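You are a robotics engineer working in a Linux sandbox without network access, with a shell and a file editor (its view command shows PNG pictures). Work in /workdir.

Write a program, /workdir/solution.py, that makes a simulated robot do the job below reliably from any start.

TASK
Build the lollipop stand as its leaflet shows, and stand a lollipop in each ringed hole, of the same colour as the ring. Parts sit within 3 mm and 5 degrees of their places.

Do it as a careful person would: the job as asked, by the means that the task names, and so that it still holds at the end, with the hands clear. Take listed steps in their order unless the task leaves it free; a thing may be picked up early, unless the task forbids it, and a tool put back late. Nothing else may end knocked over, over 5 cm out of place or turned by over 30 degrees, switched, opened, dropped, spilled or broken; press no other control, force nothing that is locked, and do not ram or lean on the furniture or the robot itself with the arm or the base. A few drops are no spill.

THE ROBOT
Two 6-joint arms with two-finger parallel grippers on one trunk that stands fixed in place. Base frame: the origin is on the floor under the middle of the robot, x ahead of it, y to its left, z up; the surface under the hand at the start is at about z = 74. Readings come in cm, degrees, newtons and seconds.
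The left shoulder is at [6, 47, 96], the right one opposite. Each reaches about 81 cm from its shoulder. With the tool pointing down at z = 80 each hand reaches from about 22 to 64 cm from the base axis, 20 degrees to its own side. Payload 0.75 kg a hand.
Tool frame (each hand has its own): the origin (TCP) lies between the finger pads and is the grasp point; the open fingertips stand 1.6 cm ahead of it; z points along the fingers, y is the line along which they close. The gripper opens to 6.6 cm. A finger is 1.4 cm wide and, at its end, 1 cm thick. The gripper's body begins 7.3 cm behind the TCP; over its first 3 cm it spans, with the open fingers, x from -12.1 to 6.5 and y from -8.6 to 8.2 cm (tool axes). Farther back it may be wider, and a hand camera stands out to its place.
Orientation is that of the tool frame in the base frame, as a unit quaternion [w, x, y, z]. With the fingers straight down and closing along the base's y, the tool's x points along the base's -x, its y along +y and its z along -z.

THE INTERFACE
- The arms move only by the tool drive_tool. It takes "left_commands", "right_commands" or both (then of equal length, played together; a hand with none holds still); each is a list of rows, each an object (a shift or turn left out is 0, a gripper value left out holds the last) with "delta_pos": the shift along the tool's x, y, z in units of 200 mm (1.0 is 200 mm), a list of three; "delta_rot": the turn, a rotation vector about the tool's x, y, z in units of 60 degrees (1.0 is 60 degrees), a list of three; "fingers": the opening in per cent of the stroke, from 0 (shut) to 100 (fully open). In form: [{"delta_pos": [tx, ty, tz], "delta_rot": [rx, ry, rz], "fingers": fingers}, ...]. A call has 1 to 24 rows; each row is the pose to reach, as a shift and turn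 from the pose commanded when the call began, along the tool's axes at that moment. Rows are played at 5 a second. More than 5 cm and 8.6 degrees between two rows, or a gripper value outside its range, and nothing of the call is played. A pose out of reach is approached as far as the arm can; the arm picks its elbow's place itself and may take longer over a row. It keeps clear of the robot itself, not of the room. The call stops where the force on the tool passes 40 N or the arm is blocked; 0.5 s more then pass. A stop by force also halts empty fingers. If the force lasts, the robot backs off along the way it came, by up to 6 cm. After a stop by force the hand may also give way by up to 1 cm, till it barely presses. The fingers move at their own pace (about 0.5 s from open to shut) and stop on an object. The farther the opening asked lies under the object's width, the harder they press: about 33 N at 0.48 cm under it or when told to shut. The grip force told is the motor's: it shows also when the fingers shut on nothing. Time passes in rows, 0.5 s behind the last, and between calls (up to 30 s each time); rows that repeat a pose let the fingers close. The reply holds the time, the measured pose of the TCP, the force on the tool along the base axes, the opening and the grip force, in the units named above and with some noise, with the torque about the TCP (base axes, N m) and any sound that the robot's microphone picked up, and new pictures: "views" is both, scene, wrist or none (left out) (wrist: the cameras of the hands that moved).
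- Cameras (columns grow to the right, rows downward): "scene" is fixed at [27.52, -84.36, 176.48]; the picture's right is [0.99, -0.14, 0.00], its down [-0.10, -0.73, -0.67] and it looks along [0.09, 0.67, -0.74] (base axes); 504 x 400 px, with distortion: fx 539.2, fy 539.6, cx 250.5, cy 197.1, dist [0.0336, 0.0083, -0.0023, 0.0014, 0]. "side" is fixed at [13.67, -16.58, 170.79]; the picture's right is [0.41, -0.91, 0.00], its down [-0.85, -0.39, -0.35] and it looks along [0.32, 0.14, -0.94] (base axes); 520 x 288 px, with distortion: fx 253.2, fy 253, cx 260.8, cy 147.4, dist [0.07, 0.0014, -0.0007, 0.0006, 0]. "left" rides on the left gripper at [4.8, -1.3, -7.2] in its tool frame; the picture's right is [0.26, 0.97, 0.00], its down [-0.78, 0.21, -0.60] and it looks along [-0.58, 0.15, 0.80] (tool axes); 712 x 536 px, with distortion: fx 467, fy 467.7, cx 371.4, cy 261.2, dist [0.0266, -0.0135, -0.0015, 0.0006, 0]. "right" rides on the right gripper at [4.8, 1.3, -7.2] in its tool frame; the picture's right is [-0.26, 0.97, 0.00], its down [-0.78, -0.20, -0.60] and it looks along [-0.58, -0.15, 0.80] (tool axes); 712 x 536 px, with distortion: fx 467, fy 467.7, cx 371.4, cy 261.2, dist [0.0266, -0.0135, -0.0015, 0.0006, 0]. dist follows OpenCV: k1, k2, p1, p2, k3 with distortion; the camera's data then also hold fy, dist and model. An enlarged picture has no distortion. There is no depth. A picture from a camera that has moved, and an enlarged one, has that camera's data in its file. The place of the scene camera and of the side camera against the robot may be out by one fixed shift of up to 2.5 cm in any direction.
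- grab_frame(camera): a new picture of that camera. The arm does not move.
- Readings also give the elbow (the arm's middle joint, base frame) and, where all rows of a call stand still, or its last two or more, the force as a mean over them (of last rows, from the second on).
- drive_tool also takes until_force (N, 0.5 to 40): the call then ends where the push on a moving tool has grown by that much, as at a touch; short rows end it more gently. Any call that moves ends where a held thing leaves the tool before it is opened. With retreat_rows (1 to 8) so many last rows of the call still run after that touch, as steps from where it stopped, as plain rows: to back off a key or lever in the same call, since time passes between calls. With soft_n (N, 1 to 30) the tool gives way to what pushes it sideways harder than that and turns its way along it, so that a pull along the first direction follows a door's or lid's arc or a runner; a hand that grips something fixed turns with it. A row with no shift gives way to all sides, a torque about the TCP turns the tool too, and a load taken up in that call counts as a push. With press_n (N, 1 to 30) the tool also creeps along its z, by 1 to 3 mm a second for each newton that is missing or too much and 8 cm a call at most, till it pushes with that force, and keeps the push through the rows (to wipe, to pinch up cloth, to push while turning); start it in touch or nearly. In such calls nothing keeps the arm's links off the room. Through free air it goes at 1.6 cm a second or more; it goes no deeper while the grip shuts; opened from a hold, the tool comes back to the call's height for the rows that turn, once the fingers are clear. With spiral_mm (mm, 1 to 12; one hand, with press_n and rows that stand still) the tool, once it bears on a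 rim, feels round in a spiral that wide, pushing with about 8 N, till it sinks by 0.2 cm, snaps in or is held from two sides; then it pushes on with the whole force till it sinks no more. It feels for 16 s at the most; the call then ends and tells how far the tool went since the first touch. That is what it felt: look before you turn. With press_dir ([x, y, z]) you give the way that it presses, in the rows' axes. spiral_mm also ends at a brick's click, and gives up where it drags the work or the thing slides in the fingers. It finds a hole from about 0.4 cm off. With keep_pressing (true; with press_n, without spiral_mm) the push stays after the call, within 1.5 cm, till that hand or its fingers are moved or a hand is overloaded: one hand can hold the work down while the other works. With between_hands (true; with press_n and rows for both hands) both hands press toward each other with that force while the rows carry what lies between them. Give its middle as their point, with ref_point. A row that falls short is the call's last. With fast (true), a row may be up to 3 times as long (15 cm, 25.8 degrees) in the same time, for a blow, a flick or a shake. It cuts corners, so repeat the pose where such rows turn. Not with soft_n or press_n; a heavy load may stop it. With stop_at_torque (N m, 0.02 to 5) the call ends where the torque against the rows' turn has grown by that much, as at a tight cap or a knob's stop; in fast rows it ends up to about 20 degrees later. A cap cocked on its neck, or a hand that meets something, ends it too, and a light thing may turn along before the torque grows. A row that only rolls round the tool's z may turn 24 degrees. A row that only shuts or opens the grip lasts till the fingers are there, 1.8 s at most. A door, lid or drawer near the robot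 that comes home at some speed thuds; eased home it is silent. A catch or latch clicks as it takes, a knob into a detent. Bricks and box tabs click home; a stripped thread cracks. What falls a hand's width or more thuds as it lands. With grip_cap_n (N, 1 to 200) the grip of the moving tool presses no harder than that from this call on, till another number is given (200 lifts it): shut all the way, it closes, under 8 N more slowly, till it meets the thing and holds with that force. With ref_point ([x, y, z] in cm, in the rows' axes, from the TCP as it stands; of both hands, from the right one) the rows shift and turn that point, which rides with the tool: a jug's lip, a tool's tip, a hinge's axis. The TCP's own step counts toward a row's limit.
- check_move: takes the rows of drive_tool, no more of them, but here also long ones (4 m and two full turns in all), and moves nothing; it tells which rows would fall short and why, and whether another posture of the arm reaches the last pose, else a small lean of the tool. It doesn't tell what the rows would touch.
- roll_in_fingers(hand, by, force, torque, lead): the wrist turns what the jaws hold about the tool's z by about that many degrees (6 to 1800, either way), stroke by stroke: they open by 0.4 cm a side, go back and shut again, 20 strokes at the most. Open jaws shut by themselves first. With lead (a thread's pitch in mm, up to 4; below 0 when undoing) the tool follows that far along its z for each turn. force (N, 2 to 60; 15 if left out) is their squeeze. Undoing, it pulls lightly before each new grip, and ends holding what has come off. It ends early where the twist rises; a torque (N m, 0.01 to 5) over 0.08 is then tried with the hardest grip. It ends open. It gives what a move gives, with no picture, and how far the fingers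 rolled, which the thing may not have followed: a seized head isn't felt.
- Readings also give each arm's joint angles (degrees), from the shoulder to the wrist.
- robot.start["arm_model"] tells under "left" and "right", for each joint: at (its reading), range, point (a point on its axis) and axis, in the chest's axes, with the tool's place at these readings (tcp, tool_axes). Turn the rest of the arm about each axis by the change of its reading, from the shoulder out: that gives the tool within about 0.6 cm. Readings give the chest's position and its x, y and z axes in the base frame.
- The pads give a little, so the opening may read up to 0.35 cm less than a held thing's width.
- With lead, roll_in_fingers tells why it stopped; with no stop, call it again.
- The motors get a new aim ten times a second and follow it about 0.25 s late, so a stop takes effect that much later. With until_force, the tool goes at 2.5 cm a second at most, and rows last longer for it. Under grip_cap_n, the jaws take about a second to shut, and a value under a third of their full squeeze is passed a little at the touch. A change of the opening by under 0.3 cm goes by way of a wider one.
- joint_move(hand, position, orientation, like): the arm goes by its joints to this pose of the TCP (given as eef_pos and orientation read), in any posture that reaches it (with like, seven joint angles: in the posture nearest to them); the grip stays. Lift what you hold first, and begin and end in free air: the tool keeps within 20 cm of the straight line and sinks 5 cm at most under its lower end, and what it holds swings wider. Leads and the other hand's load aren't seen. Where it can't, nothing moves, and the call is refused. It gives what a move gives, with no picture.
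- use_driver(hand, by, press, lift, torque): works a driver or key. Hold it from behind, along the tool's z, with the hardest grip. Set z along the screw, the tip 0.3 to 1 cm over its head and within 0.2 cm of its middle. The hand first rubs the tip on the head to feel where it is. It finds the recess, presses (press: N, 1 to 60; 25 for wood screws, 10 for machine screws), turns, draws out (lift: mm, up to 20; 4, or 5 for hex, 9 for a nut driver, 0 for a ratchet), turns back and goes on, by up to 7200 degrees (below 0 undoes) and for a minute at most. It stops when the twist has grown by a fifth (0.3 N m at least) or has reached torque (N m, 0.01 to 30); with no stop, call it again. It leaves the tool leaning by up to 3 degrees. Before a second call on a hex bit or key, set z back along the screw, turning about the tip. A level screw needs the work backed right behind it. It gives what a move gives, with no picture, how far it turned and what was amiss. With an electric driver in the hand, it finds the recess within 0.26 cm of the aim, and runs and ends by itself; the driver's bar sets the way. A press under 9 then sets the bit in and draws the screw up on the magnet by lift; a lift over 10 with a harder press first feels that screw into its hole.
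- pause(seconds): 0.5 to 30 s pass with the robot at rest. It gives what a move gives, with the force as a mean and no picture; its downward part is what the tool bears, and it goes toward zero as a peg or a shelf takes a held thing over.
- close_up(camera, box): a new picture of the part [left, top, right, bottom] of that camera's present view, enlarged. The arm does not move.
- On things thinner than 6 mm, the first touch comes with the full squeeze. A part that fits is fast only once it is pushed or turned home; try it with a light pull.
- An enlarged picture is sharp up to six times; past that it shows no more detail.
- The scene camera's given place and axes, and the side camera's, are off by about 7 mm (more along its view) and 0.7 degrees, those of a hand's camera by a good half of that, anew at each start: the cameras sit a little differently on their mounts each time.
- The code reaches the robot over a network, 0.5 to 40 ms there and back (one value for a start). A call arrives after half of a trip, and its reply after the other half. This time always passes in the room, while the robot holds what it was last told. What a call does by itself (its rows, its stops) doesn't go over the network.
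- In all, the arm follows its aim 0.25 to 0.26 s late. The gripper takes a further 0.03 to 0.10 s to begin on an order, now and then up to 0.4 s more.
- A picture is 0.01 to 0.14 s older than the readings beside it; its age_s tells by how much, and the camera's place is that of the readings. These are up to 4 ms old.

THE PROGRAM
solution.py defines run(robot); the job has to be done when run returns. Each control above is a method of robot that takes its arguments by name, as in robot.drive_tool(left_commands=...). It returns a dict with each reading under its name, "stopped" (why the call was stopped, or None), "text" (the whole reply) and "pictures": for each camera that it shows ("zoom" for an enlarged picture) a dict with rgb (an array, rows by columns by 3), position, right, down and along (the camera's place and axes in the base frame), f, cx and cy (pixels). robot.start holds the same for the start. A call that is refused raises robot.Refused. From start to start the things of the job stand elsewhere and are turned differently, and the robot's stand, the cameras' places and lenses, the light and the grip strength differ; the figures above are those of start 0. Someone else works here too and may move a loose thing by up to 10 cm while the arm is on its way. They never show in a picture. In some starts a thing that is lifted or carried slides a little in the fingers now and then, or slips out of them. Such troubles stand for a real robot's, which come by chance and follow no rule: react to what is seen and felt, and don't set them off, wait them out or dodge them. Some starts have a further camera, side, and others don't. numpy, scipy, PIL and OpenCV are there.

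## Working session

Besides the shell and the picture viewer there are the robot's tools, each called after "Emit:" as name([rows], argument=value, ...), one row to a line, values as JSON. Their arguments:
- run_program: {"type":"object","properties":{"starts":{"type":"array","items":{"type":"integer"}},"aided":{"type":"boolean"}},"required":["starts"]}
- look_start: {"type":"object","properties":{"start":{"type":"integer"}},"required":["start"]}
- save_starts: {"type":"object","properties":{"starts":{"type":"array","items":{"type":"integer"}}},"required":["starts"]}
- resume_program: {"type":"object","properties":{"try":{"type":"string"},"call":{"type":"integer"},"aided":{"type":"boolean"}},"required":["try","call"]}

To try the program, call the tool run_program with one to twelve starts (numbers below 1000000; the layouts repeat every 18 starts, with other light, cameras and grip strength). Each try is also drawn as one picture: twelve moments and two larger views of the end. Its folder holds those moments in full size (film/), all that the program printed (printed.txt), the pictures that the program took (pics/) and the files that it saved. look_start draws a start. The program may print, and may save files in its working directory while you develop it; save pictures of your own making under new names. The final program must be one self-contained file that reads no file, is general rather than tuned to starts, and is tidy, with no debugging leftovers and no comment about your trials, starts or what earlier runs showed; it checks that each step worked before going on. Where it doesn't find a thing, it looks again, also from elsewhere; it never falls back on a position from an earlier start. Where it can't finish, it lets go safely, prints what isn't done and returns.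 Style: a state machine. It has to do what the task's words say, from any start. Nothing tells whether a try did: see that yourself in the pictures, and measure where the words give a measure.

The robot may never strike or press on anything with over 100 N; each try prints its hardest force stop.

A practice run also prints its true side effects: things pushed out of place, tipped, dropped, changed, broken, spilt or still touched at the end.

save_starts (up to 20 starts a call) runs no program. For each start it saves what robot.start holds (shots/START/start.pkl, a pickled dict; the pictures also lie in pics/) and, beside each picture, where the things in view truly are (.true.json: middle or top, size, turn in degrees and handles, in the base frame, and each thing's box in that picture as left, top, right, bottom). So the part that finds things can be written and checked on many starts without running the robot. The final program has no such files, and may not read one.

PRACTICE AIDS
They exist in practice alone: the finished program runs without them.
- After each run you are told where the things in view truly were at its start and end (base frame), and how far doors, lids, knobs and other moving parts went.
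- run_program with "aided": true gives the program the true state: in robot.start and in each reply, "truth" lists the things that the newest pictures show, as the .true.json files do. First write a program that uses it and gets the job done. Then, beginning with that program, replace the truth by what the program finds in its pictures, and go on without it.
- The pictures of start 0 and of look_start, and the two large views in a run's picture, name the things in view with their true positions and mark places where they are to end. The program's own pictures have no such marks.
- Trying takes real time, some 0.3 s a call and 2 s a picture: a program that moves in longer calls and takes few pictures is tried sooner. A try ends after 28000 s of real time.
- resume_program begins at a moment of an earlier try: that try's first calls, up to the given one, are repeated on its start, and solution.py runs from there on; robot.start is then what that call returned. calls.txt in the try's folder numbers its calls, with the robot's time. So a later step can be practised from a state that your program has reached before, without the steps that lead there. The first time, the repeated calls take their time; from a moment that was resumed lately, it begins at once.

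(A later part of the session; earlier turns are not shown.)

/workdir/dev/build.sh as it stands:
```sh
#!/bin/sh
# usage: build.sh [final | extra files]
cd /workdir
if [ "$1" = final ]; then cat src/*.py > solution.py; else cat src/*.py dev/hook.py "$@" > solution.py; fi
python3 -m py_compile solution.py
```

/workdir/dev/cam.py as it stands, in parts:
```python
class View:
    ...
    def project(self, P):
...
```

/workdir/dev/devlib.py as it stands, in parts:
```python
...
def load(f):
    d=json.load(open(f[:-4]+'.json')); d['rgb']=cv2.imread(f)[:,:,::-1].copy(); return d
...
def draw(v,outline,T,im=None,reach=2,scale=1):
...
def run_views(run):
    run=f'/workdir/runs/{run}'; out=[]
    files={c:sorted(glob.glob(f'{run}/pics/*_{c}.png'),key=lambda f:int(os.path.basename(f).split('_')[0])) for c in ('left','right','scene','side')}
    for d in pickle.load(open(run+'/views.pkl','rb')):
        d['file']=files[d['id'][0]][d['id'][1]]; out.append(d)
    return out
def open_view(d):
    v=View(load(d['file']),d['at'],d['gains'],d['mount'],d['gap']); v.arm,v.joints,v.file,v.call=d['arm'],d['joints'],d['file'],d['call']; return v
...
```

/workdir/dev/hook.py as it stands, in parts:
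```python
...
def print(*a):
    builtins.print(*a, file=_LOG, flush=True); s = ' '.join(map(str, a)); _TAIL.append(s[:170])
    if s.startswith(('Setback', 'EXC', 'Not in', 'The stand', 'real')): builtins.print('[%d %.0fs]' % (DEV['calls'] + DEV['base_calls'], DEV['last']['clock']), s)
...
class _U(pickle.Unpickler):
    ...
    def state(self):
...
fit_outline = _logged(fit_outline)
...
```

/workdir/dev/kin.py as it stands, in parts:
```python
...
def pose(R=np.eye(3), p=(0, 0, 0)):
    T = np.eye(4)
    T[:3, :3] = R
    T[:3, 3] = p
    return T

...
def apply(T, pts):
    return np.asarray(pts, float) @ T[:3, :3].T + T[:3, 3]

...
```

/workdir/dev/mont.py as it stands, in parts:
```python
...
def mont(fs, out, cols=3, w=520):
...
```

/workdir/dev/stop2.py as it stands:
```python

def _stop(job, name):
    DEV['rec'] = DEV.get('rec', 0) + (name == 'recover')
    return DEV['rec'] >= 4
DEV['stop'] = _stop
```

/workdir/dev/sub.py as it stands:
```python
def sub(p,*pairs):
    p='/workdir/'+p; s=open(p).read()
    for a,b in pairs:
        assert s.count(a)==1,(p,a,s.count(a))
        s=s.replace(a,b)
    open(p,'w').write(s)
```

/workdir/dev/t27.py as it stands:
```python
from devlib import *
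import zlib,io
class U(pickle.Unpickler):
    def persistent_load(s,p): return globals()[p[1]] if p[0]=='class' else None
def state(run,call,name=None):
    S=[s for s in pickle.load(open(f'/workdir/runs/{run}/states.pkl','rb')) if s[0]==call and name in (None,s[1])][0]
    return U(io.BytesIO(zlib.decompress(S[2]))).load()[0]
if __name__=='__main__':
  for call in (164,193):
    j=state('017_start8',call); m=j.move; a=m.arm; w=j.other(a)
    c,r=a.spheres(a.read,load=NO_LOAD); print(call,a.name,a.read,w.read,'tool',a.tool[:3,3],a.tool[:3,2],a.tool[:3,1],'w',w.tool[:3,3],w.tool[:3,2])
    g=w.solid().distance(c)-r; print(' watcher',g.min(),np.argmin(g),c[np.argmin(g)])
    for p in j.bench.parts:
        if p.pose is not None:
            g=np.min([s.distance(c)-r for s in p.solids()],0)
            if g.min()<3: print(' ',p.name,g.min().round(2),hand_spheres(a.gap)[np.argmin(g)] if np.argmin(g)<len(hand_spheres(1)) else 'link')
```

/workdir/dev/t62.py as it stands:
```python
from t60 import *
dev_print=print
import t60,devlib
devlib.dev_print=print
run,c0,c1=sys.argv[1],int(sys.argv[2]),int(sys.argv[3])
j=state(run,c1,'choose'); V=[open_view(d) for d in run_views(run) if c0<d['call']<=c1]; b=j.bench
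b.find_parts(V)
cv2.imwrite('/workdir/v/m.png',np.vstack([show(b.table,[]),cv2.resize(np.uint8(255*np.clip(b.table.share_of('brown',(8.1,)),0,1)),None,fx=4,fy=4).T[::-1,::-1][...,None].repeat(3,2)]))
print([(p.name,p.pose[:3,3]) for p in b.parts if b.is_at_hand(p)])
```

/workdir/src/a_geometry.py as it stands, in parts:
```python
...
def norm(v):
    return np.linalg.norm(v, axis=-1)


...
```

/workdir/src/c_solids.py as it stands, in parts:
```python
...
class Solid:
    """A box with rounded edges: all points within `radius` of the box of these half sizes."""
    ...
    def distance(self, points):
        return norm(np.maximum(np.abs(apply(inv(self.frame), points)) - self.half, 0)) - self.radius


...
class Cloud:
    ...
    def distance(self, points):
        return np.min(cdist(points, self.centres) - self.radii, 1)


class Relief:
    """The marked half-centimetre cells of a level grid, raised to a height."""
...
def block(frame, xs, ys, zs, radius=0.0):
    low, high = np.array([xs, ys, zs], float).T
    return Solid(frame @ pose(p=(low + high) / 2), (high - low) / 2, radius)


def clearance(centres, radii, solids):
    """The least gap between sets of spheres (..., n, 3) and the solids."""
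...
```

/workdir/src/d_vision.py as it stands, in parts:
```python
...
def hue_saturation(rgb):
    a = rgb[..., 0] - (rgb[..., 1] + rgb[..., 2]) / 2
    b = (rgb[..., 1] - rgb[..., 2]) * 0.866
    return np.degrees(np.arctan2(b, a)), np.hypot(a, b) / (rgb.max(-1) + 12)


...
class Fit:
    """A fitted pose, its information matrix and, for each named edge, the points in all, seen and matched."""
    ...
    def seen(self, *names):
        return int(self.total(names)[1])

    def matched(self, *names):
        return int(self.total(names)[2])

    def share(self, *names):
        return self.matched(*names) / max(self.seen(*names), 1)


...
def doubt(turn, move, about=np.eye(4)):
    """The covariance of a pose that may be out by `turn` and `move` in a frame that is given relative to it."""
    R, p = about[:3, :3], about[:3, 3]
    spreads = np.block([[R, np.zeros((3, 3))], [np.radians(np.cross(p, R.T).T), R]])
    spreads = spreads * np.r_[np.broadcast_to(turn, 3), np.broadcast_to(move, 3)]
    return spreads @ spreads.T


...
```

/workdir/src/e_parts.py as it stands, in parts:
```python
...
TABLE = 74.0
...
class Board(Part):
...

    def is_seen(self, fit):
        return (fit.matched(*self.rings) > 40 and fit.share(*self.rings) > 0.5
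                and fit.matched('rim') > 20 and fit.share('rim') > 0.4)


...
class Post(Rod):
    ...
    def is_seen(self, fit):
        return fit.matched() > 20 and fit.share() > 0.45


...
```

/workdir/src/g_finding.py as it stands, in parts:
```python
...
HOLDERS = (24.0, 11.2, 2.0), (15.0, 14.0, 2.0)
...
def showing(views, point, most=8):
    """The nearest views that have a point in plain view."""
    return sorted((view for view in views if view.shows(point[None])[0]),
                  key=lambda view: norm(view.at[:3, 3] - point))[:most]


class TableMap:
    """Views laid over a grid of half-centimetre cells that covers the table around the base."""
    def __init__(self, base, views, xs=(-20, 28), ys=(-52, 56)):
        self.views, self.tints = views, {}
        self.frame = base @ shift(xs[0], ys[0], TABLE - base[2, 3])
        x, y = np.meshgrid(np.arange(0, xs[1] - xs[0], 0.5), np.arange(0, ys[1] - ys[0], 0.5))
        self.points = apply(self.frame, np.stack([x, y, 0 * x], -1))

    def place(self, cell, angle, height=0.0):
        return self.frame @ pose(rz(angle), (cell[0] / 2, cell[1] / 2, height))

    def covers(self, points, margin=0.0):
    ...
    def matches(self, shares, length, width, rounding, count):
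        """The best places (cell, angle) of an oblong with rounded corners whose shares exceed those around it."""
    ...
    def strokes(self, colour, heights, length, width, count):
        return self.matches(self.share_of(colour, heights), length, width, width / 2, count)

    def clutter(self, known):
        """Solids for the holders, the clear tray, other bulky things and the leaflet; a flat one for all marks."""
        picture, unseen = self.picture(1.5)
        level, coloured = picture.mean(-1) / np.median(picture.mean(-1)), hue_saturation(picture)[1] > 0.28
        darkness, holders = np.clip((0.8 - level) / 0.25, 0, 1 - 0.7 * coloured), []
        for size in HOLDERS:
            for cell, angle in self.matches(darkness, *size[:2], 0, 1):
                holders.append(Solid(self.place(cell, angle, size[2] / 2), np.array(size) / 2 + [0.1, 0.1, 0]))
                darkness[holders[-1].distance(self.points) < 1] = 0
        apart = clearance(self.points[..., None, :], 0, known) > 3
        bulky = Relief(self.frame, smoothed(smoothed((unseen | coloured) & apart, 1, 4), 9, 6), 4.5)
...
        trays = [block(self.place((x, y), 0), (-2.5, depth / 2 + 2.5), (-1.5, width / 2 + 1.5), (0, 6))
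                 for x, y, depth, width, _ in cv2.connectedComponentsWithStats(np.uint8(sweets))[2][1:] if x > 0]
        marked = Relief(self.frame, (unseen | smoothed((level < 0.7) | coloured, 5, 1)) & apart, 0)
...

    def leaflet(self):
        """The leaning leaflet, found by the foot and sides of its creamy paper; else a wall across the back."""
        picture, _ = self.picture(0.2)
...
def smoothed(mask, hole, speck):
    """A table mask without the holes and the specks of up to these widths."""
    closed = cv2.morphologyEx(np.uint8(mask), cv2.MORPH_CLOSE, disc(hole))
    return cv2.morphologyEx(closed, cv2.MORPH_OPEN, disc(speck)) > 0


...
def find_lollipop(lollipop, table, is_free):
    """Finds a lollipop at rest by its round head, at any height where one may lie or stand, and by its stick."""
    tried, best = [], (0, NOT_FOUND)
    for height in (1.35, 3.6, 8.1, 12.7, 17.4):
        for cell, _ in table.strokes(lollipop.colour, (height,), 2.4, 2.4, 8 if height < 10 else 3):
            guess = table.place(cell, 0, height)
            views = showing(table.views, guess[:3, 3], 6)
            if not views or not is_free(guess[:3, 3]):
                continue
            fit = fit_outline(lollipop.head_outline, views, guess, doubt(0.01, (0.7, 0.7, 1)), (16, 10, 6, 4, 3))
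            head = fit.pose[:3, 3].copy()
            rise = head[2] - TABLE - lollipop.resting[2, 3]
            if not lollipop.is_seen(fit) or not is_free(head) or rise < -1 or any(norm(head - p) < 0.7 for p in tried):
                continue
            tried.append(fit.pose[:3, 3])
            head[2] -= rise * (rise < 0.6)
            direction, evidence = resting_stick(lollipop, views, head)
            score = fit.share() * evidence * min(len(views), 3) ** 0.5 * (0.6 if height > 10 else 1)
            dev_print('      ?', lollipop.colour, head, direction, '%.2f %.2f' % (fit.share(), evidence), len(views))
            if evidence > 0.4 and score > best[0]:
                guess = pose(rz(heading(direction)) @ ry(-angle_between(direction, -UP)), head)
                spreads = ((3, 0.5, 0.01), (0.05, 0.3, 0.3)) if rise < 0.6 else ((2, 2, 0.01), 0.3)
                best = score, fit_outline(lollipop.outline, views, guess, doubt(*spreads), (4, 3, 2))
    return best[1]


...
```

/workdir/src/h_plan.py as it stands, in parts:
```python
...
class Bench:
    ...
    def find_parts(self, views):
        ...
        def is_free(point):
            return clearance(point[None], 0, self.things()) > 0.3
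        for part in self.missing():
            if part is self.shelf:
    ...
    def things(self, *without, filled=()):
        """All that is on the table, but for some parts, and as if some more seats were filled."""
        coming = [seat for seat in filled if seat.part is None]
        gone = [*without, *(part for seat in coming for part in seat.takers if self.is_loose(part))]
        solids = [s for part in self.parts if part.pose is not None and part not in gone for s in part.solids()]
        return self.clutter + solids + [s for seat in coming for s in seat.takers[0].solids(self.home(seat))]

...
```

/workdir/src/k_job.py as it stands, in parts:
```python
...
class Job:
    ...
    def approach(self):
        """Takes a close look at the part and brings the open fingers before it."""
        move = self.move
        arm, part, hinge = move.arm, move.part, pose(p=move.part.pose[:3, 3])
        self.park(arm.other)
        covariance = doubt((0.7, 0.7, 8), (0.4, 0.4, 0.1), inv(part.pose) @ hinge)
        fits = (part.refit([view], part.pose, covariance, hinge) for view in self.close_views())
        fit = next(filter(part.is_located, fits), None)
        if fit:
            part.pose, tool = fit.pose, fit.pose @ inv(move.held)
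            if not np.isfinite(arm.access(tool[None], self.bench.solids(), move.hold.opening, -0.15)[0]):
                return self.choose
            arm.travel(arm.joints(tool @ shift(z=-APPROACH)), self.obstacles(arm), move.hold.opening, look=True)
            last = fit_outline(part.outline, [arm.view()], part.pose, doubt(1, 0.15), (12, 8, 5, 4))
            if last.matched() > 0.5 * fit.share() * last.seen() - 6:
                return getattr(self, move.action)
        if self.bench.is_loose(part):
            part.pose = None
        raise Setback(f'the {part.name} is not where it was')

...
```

View /workdir/v/m.png

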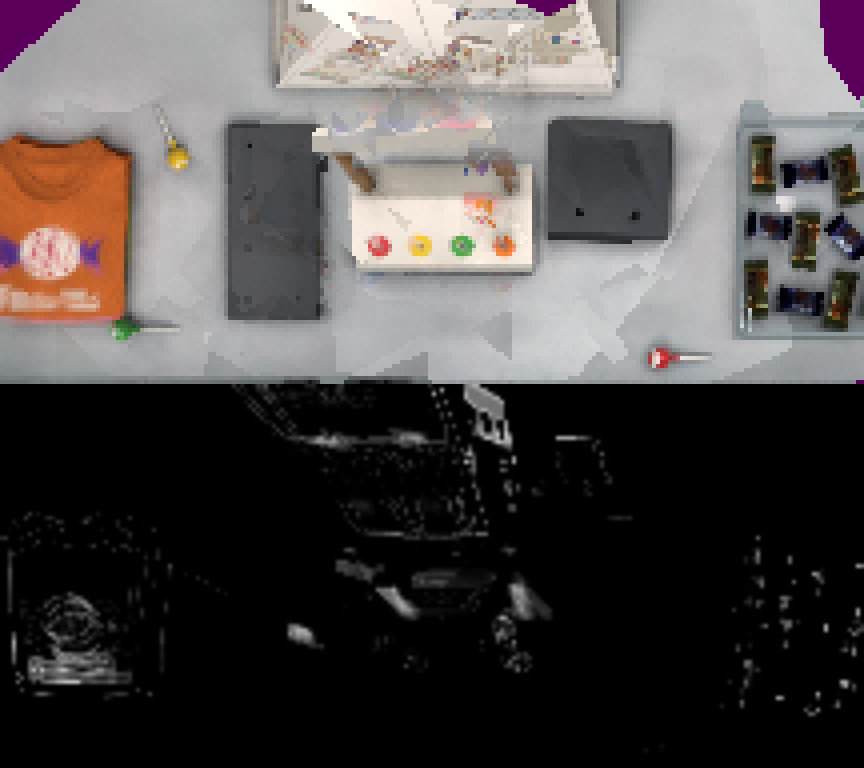

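```bash
cd /workdir/dev; grep -B1 -H "brown \[ \?6" ../runs/0{25,29,30,31}*/log.txt | cut -c1-90; cat > t63.py <<'E'
from t60 import *
def cands(run,c0,c1):
    j=state(run,c1,'choose'); V=[open_view(d) for d in run_views(run) if c0<d['call']<=c1]; b=j.bench
    t=TableMap(b.base.pose,V); L=b.lollipops[-1]; want=apply(b.base.pose,(-3.4,18.2,5.2)); ims=[]
    for cell,_ in t.strokes('brown',(8.1,),2.4,2.4,8):
        g=t.place(cell,0,8.1); vs=showing(V,g[:3,3],6)
        if not vs: continue
        f=fit_outline(L.head_outline,vs,g,doubt(0.01,(0.7,0.7,1)),(16,10,6,4,3)); print(g[:3,3],f.pose[:3,3],f.matched(),f.seen(),'%.2f'%f.share(),len(vs))
        if norm(g[:3,3]-want)<2.5:
            for v in vs:
                u=v.project(f.pose[:3,3]).astype(int); im=draw(v,L.head_outline,f.pose,scale=2); x,y=np.maximum(2*u-110,0); ims.append(im[y:y+220,x:x+220])
    return ims
ims=[]
for a in sys.argv[1:]:
    r,c0,c1=a.split(':'); print(a); ims+=cands(r,int(c0),int(c1))
mont(ims,'/workdir/v/m.png',6,290)
E
rm -f ../v/m.png; python3 t63.py 031_start119:283:301 031_start119:0:34 031_start123:287:304
```

```text
../runs/025_start96/log.txt-[81 222s] find_parts 
../runs/025_start96/log.txt:    shelf [36.9  2.5 75.9]; sign [ 48.  -22.   76.3]; post [ 4
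--
../runs/025_start99/log.txt-[89 251s] find_parts 
../runs/025_start99/log.txt:    shelf [31.  -2.9 75.8]; sign [ 39.2 -24.5  76.3]; post [ 3
--
../runs/031_start119/log.txt-[301 732s] find_parts 
../runs/031_start119/log.txt:    green [33.2 32.  75.4]; yellow [54.5 24.8 75.4]; red [ 29
031_start119:283:301
[ 73.03 -12.16  82.1 ] [ 73.07 -12.22  82.02] 18 48 0.38 1
[43.08  9.91 82.1 ] [43.03  9.62 81.79] 108 246 0.44 6
[ 67.52 -15.64  82.1 ] [ 68.08 -15.68  82.51] 28 59 0.47 2
[ 48.01 -17.6   82.1 ] [ 48.14 -17.5   81.22] 62 225 0.28 5
[47.55 -2.1  82.1 ] [47.59 -1.7  81.75] 51 227 0.22 5
[67.55 -4.14 82.1 ] [67.37 -4.2  81.83] 37 192 0.19 4
[67.07  6.36 82.1 ] [67.48  5.68 81.23] 43 175 0.25 4
[ 71.02 -14.65  82.1 ] [ 71.16 -14.32  82.16] 12 48 0.25 1
031_start119:0:34
[ 47.42 -32.57  82.1 ] [ 47.15 -32.42  81.97] 78 274 0.28 6
[ 47.43 -25.57  82.1 ] [ 47.39 -25.43  82.13] 73 257 0.28 6
[67.98 -4.62 82.1 ] [67.47 -5.06 81.48] 114 235 0.49 5
[43.01  9.44 82.1 ] [43.03  9.66 81.82] 151 288 0.52 6
[66.5   5.88 82.1 ] [67.26  5.99 82.03] 124 283 0.44 6
[38.08 39.95 82.1 ] [37.63 40.13 80.73] 31 95 0.33 2
[ 71.95 -15.63  82.1 ] [ 71.79 -16.38  81.45] 18 48 0.38 1
[ 64.46 -11.11  82.1 ] [ 64.35 -11.95  82.45] 25 99 0.25 3
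031_start123:287:304
[43.1  10.02 82.1 ] [43.16  9.89 81.71] 125 234 0.53 5
[ 72.24 -12.29  82.1 ] [ 72.33 -12.16  82.21] 19 48 0.40 1
[ 68.26 -15.31  82.1 ] [ 68.64 -15.33  82.21] 41 71 0.58 2
[ 47.28 -17.95  82.1 ] [ 47.   -17.99  82.65] 53 240 0.22 5
[38.38 41.99 82.1 ] [37.79 42.26 80.66] 39 96 0.41 2
[46.68 -2.96 82.1 ] [47.49 -2.3  81.38] 58 266 0.22 6
[38.44 33.49 82.1 ] [38.36 33.88 81.26] 37 96 0.39 2
[ 43.76 -14.98  82.1 ] [ 43.07 -15.4   81.94] 149 240 0.62 5
```

View /workdir/v/m.png

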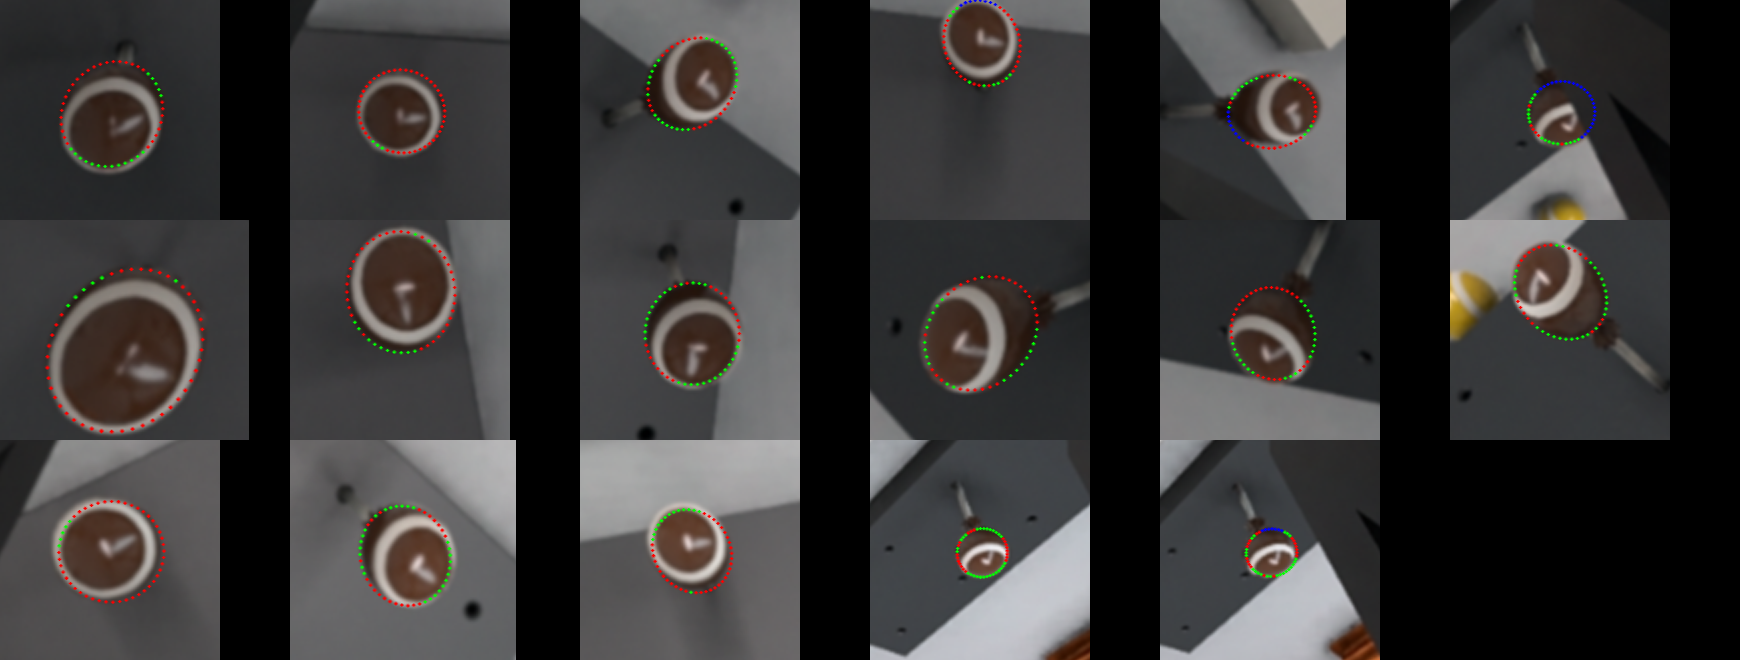

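```bash
cd /workdir/dev; python3 - <<'E'
from sub import sub
sub('src/g_finding.py',('''    def clutter(self, known):
        """Solids for the holders, the clear tray, other bulky things and the leaflet; a flat one for all marks."""
        picture, unseen = self.picture(1.5)
        level, coloured = picture.mean(-1) / np.median(picture.mean(-1)), hue_saturation(picture)[1] > 0.28
        darkness, holders = np.clip((0.8 - level) / 0.25, 0, 1 - 0.7 * coloured), []
        for size in HOLDERS:
            for cell, angle in self.matches(darkness, *size[:2], 0, 1):
                holders.append(Solid(self.place(cell, angle, size[2] / 2), np.array(size) / 2 + [0.1, 0.1, 0]))
                darkness[holders[-1].distance(self.points) < 1] = 0
        apart = clearance(self.points[..., None, :], 0, known) > 3
        bulky = Relief(self.frame, smoothed(smoothed((unseen | coloured) & apart, 1, 4), 9, 6), 4.5)
        sweets = smoothed((level < 0.4) & apart & (clearance(self.points[..., None, :], 0, holders) > 3), 6, 6)
        trays = [block(self.place((x, y), 0), (-2.5, depth / 2 + 2.5), (-1.5, width / 2 + 1.5), (0, 6))
                 for x, y, depth, width, _ in cv2.connectedComponentsWithStats(np.uint8(sweets))[2][1:] if x > 0]
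        marked = Relief(self.frame, (unseen | smoothed((level < 0.7) | coloured, 5, 1)) & apart, 0)
        return [*holders, *trays, bulky, self.leaflet()], marked

    def leaflet(self):
''','''    def find_holders(self):
        darkness, holders = np.clip((0.8 - self.level) / 0.25, 0, 1 - 0.7 * self.coloured), []
        for size in HOLDERS:
            for cell, angle in self.matches(darkness, *size[:2], 0, 1):
                holders.append(Solid(self.place(cell, angle, size[2] / 2), np.array(size) / 2 + [0.1, 0.1, 0]))
                darkness[holders[-1].distance(self.points) < 1] = 0
        return holders

    def is_over_holder(self, point):
        return any(holder.distance(np.r_[point[:2], TABLE + 1][None])[0] <= 0 for holder in self.holders)

    def clutter(self, known):
        """Solids for what else is on the table, and a flat one for all that is not bare table."""
        apart, off_holders = (clearance(self.points[..., None, :], 0, solids) > 3 for solids in (known, self.holders))
        bulky = Relief(self.frame, smoothed(smoothed((self.unseen | self.coloured) & apart, 1, 4), 9, 6), 4.5)
        sweets = smoothed((self.level < 0.4) & apart & off_holders, 6, 6)
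        trays = [block(self.place((x, y), 0), (-2.5, depth / 2 + 2.5), (-1.5, width / 2 + 1.5), (0, 6))
                 for x, y, depth, width, _ in cv2.connectedComponentsWithStats(np.uint8(sweets))[2][1:] if x > 0]
        marked = Relief(self.frame, (self.unseen | smoothed((self.level < 0.7) | self.coloured, 5, 1)) & apart, 0)
        return [*self.holders, *trays, bulky, self.leaflet], marked

    def find_leaflet(self):
'''),
("""        self.points = apply(self.frame, np.stack([x, y, 0 * x], -1))
""","""        self.points = apply(self.frame, np.stack([x, y, 0 * x], -1))
        picture, self.unseen = self.picture(1.5)
        self.level, self.coloured = picture.mean(-1) / np.median(picture.mean(-1)), hue_saturation(picture)[1] > 0.28
        self.holders, self.leaflet = self.find_holders(), self.find_leaflet()
"""),
("""            if not lollipop.is_seen(fit) or not is_free(head) or rise < -1 or any(norm(head - p) < 0.7 for p in tried):
""","""            is_seen = lollipop.is_seen(fit, 0.3 if rise > 5 and table.is_over_holder(head) else 0.45)
            if not is_seen or not is_free(head) or rise < -1 or any(norm(head - p) < 0.7 for p in tried):
"""))
sub('src/e_parts.py',("""    def is_seen(self, fit):
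        return fit.matched('head') > 12 and max(fit.share('head'), fit.share('stick')) > 0.45
""","""    def is_seen(self, fit, least_share=0.45):
        return fit.matched('head') > 12 and max(fit.share('head'), fit.share('stick')) > least_share
"""))
sub('src/h_plan.py',("""            return clearance(point[None], 0, self.things()) > 0.3
""","""            return clearance(point[None], 0, [*self.things(), self.table.leaflet]) > 0.3
"""))
E
python3 t62.py 031_start119 283 301; python3 t62.py 031_start123 287 304;  python3 t62.py 031_start124 0 35 | tail -12
python3 - <<'E'
from devlib import *
rows=[]
for r in sorted(glob.glob('/workdir/runs/0[23]*/fits.pkl')):
    if int(r.split('/')[3][:3])<29: continue
    F=pickle.load(open(r,'rb'))
    for a,b in zip(F,F[1:]):
        if a['state']==b['state']=='approach' and np.allclose(a['pose'],b['guess']) and b['call']>a['call']:
            fa,fb=Fit(None,None,a['counts']),Fit(None,None,b['counts'])
            rows.append(((fb.matched()+6)/max(fa.share()*fb.seen(),1),r.split('/')[3],b['call'],b['name'],fb.matched(),fb.seen(),round(fa.share(),2),norm(b['pose'][:3,3]-b['guess'][:3,3]).round(2)))
print(len(rows))
for x in sorted(rows)[:12]: print(x)
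print(sorted(x[-1] for x in rows)[-10:])
E
```

```text
      ? green [33.29 31.9  75.35] [-0.09 -0.98 -0.15] 0.74 0.89 4
      ? green [33.45 31.12 76.56] [-0.08 -0.95 -0.32] 0.55 0.53 4
      ? yellow [54.51 24.78 75.35] [ 0.91  0.38 -0.15] 0.74 1.09 6
      ? red [ 29.42 -35.26  75.35] [ 0.04 -0.99 -0.15] 0.80 1.03 2
      ? red [ 29.14 -35.64  77.27] [ 0.08 -0.91 -0.41] 0.47 1.01 2
      ? red [48.9  -6.25 91.81] [ 0.  0. -1.] 0.49 0.54 2
      ? brown [37.7  44.62 77.74] [ 0.81 -0.34 -0.47] 0.51 0.29 2
      ? brown [43.03  9.62 81.79] [ 0.  0. -1.] 0.44 0.61 6
[('green lollipop', array([33.24, 31.98, 75.39])), ('yellow lollipop', array([54.49, 24.78, 75.43])), ('red lollipop', array([ 29.42, -35.25,  75.34])), ('brown lollipop', array([43.07,  9.6 , 81.79]))]
      ? brown [37.56 44.31 77.62] [ 0.84 -0.3  -0.46] 0.50 0.30 2
      ? brown [38.18 35.13 77.79] [ 0.8   0.37 -0.48] 0.55 0.31 2
      ? brown [43.16  9.89 81.71] [ 0.  0. -1.] 0.53 0.82 5
[('brown lollipop', array([43.18,  9.89, 81.74]))]
173
(0.48863636363636365, '031_start123', 285, 'sign', 37, 128, 0.69, np.float64(0.02))
(0.6087258994235739, '031_start122', 308, 'sign', 43, 129, 0.62, np.float64(0.06))
(0.6465277777777778, '030_start125', 335, 'sign', 43, 128, 0.59, np.float64(0.03))
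(0.7205742922931058, '031_start120', 278, 'sign', 64, 138, 0.7, np.float64(0.01))
(0.7334754797441365, '030_start121', 296, 'sign', 37, 133, 0.44, np.float64(0.02))
(0.8029197080291971, '031_start123', 315, 'sign', 49, 137, 0.5, np.float64(0.08))
(0.9031690140845071, '031_start118', 289, 'sign', 75, 142, 0.63, np.float64(0.05))
(0.9090909090909091, '030_start121', 64, 'post', 34, 44, 1.0, np.float64(0.06))
(0.9128205128205128, '031_start119', 85, 'pink lollipop', 28, 39, 0.96, np.float64(0.12))
(0.9314312011044639, '029_start102', 39, 'green lollipop', 38, 53, 0.89, np.float64(0.08))
(0.9518849206349207, '031_start119', 167, 'sign', 95, 126, 0.84, np.float64(0.04))
(0.9585714285714286, '030_start121', 220, 'green lollipop', 55, 70, 0.91, np.float64(0.09))
[np.float64(0.16), np.float64(0.16), np.float64(0.17), np.float64(0.17), np.float64(0.18), np.float64(0.19), np.float64(0.2), np.float64(0.25), np.float64(0.28), np.float64(0.36)]Traceback (most recent call last):
  File "/workdir/dev/t62.py", line 6, in <module>
    j=state(run,c1,'choose'); V=[open_view(d) for d in run_views(run) if c0<d['call']<=c1]; b=j.bench
  File "/workdir/dev/t27.py", line 6, in state
    S=[s for s in pickle.load(open(f'/workdir/runs/{run}/states.pkl','rb')) if s[0]==call and name in (None,s[1])][0]
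      ~~~~~~~~~~~~~~~~~~~~~~~~~~~~~~~~~~~~~~~~~~~~~~~~~~~~~~~~~~~~~~~~~~~~~~~~~~~~~~~~~~~~~~~~~~~~~~~~~~~~~~~~~~~~^^^
IndexError: list index out of range
```

```bash
cd /workdir/dev; sed -i 's/last.matched() > 0.5 \* fit.share()/last.matched() > 0.4 * fit.share()/' ../src/k_job.py; sed -i "s/>= 4/>= 9/" stop2.py; python3 t62.py 031_start124 0 $(grep -m1 "choose" ../runs/031_start124/log.txt | tr -d '[' | cut -d' ' -f1) | tail -1; cd ..; dev/build.sh dev/stop2.py; cp -r src dev/src_031; df -h /workdir | tail -1; du -sh runs
```

```text
[('shelf', array([ 33.61, -10.83,  75.83])), ('sign', array([ 52.23, -31.49,  76.43])), ('post', array([ 42.78, -33.7 ,  79.66])), ('post', array([ 43.74, -26.78,  79.58])), ('pink lollipop', array([44.93, 27.35, 75.41])), ('blue lollipop', array([29.89, 19.29, 75.37])), ('purple lollipop', array([57.01, -6.64, 75.41])), ('orange lollipop', array([64.8 , 25.28, 75.41])), ('green lollipop', array([ 60.53, -13.16,  75.37])), ('yellow lollipop', array([51.58, 26.87, 75.48])), ('red lollipop', array([30.54,  4.84, 75.38])), ('brown lollipop', array([43.98,  9.89, 81.9 ]))]
/dev/vda        252G  3.2G   78G   4% /
1.7G	runs
```

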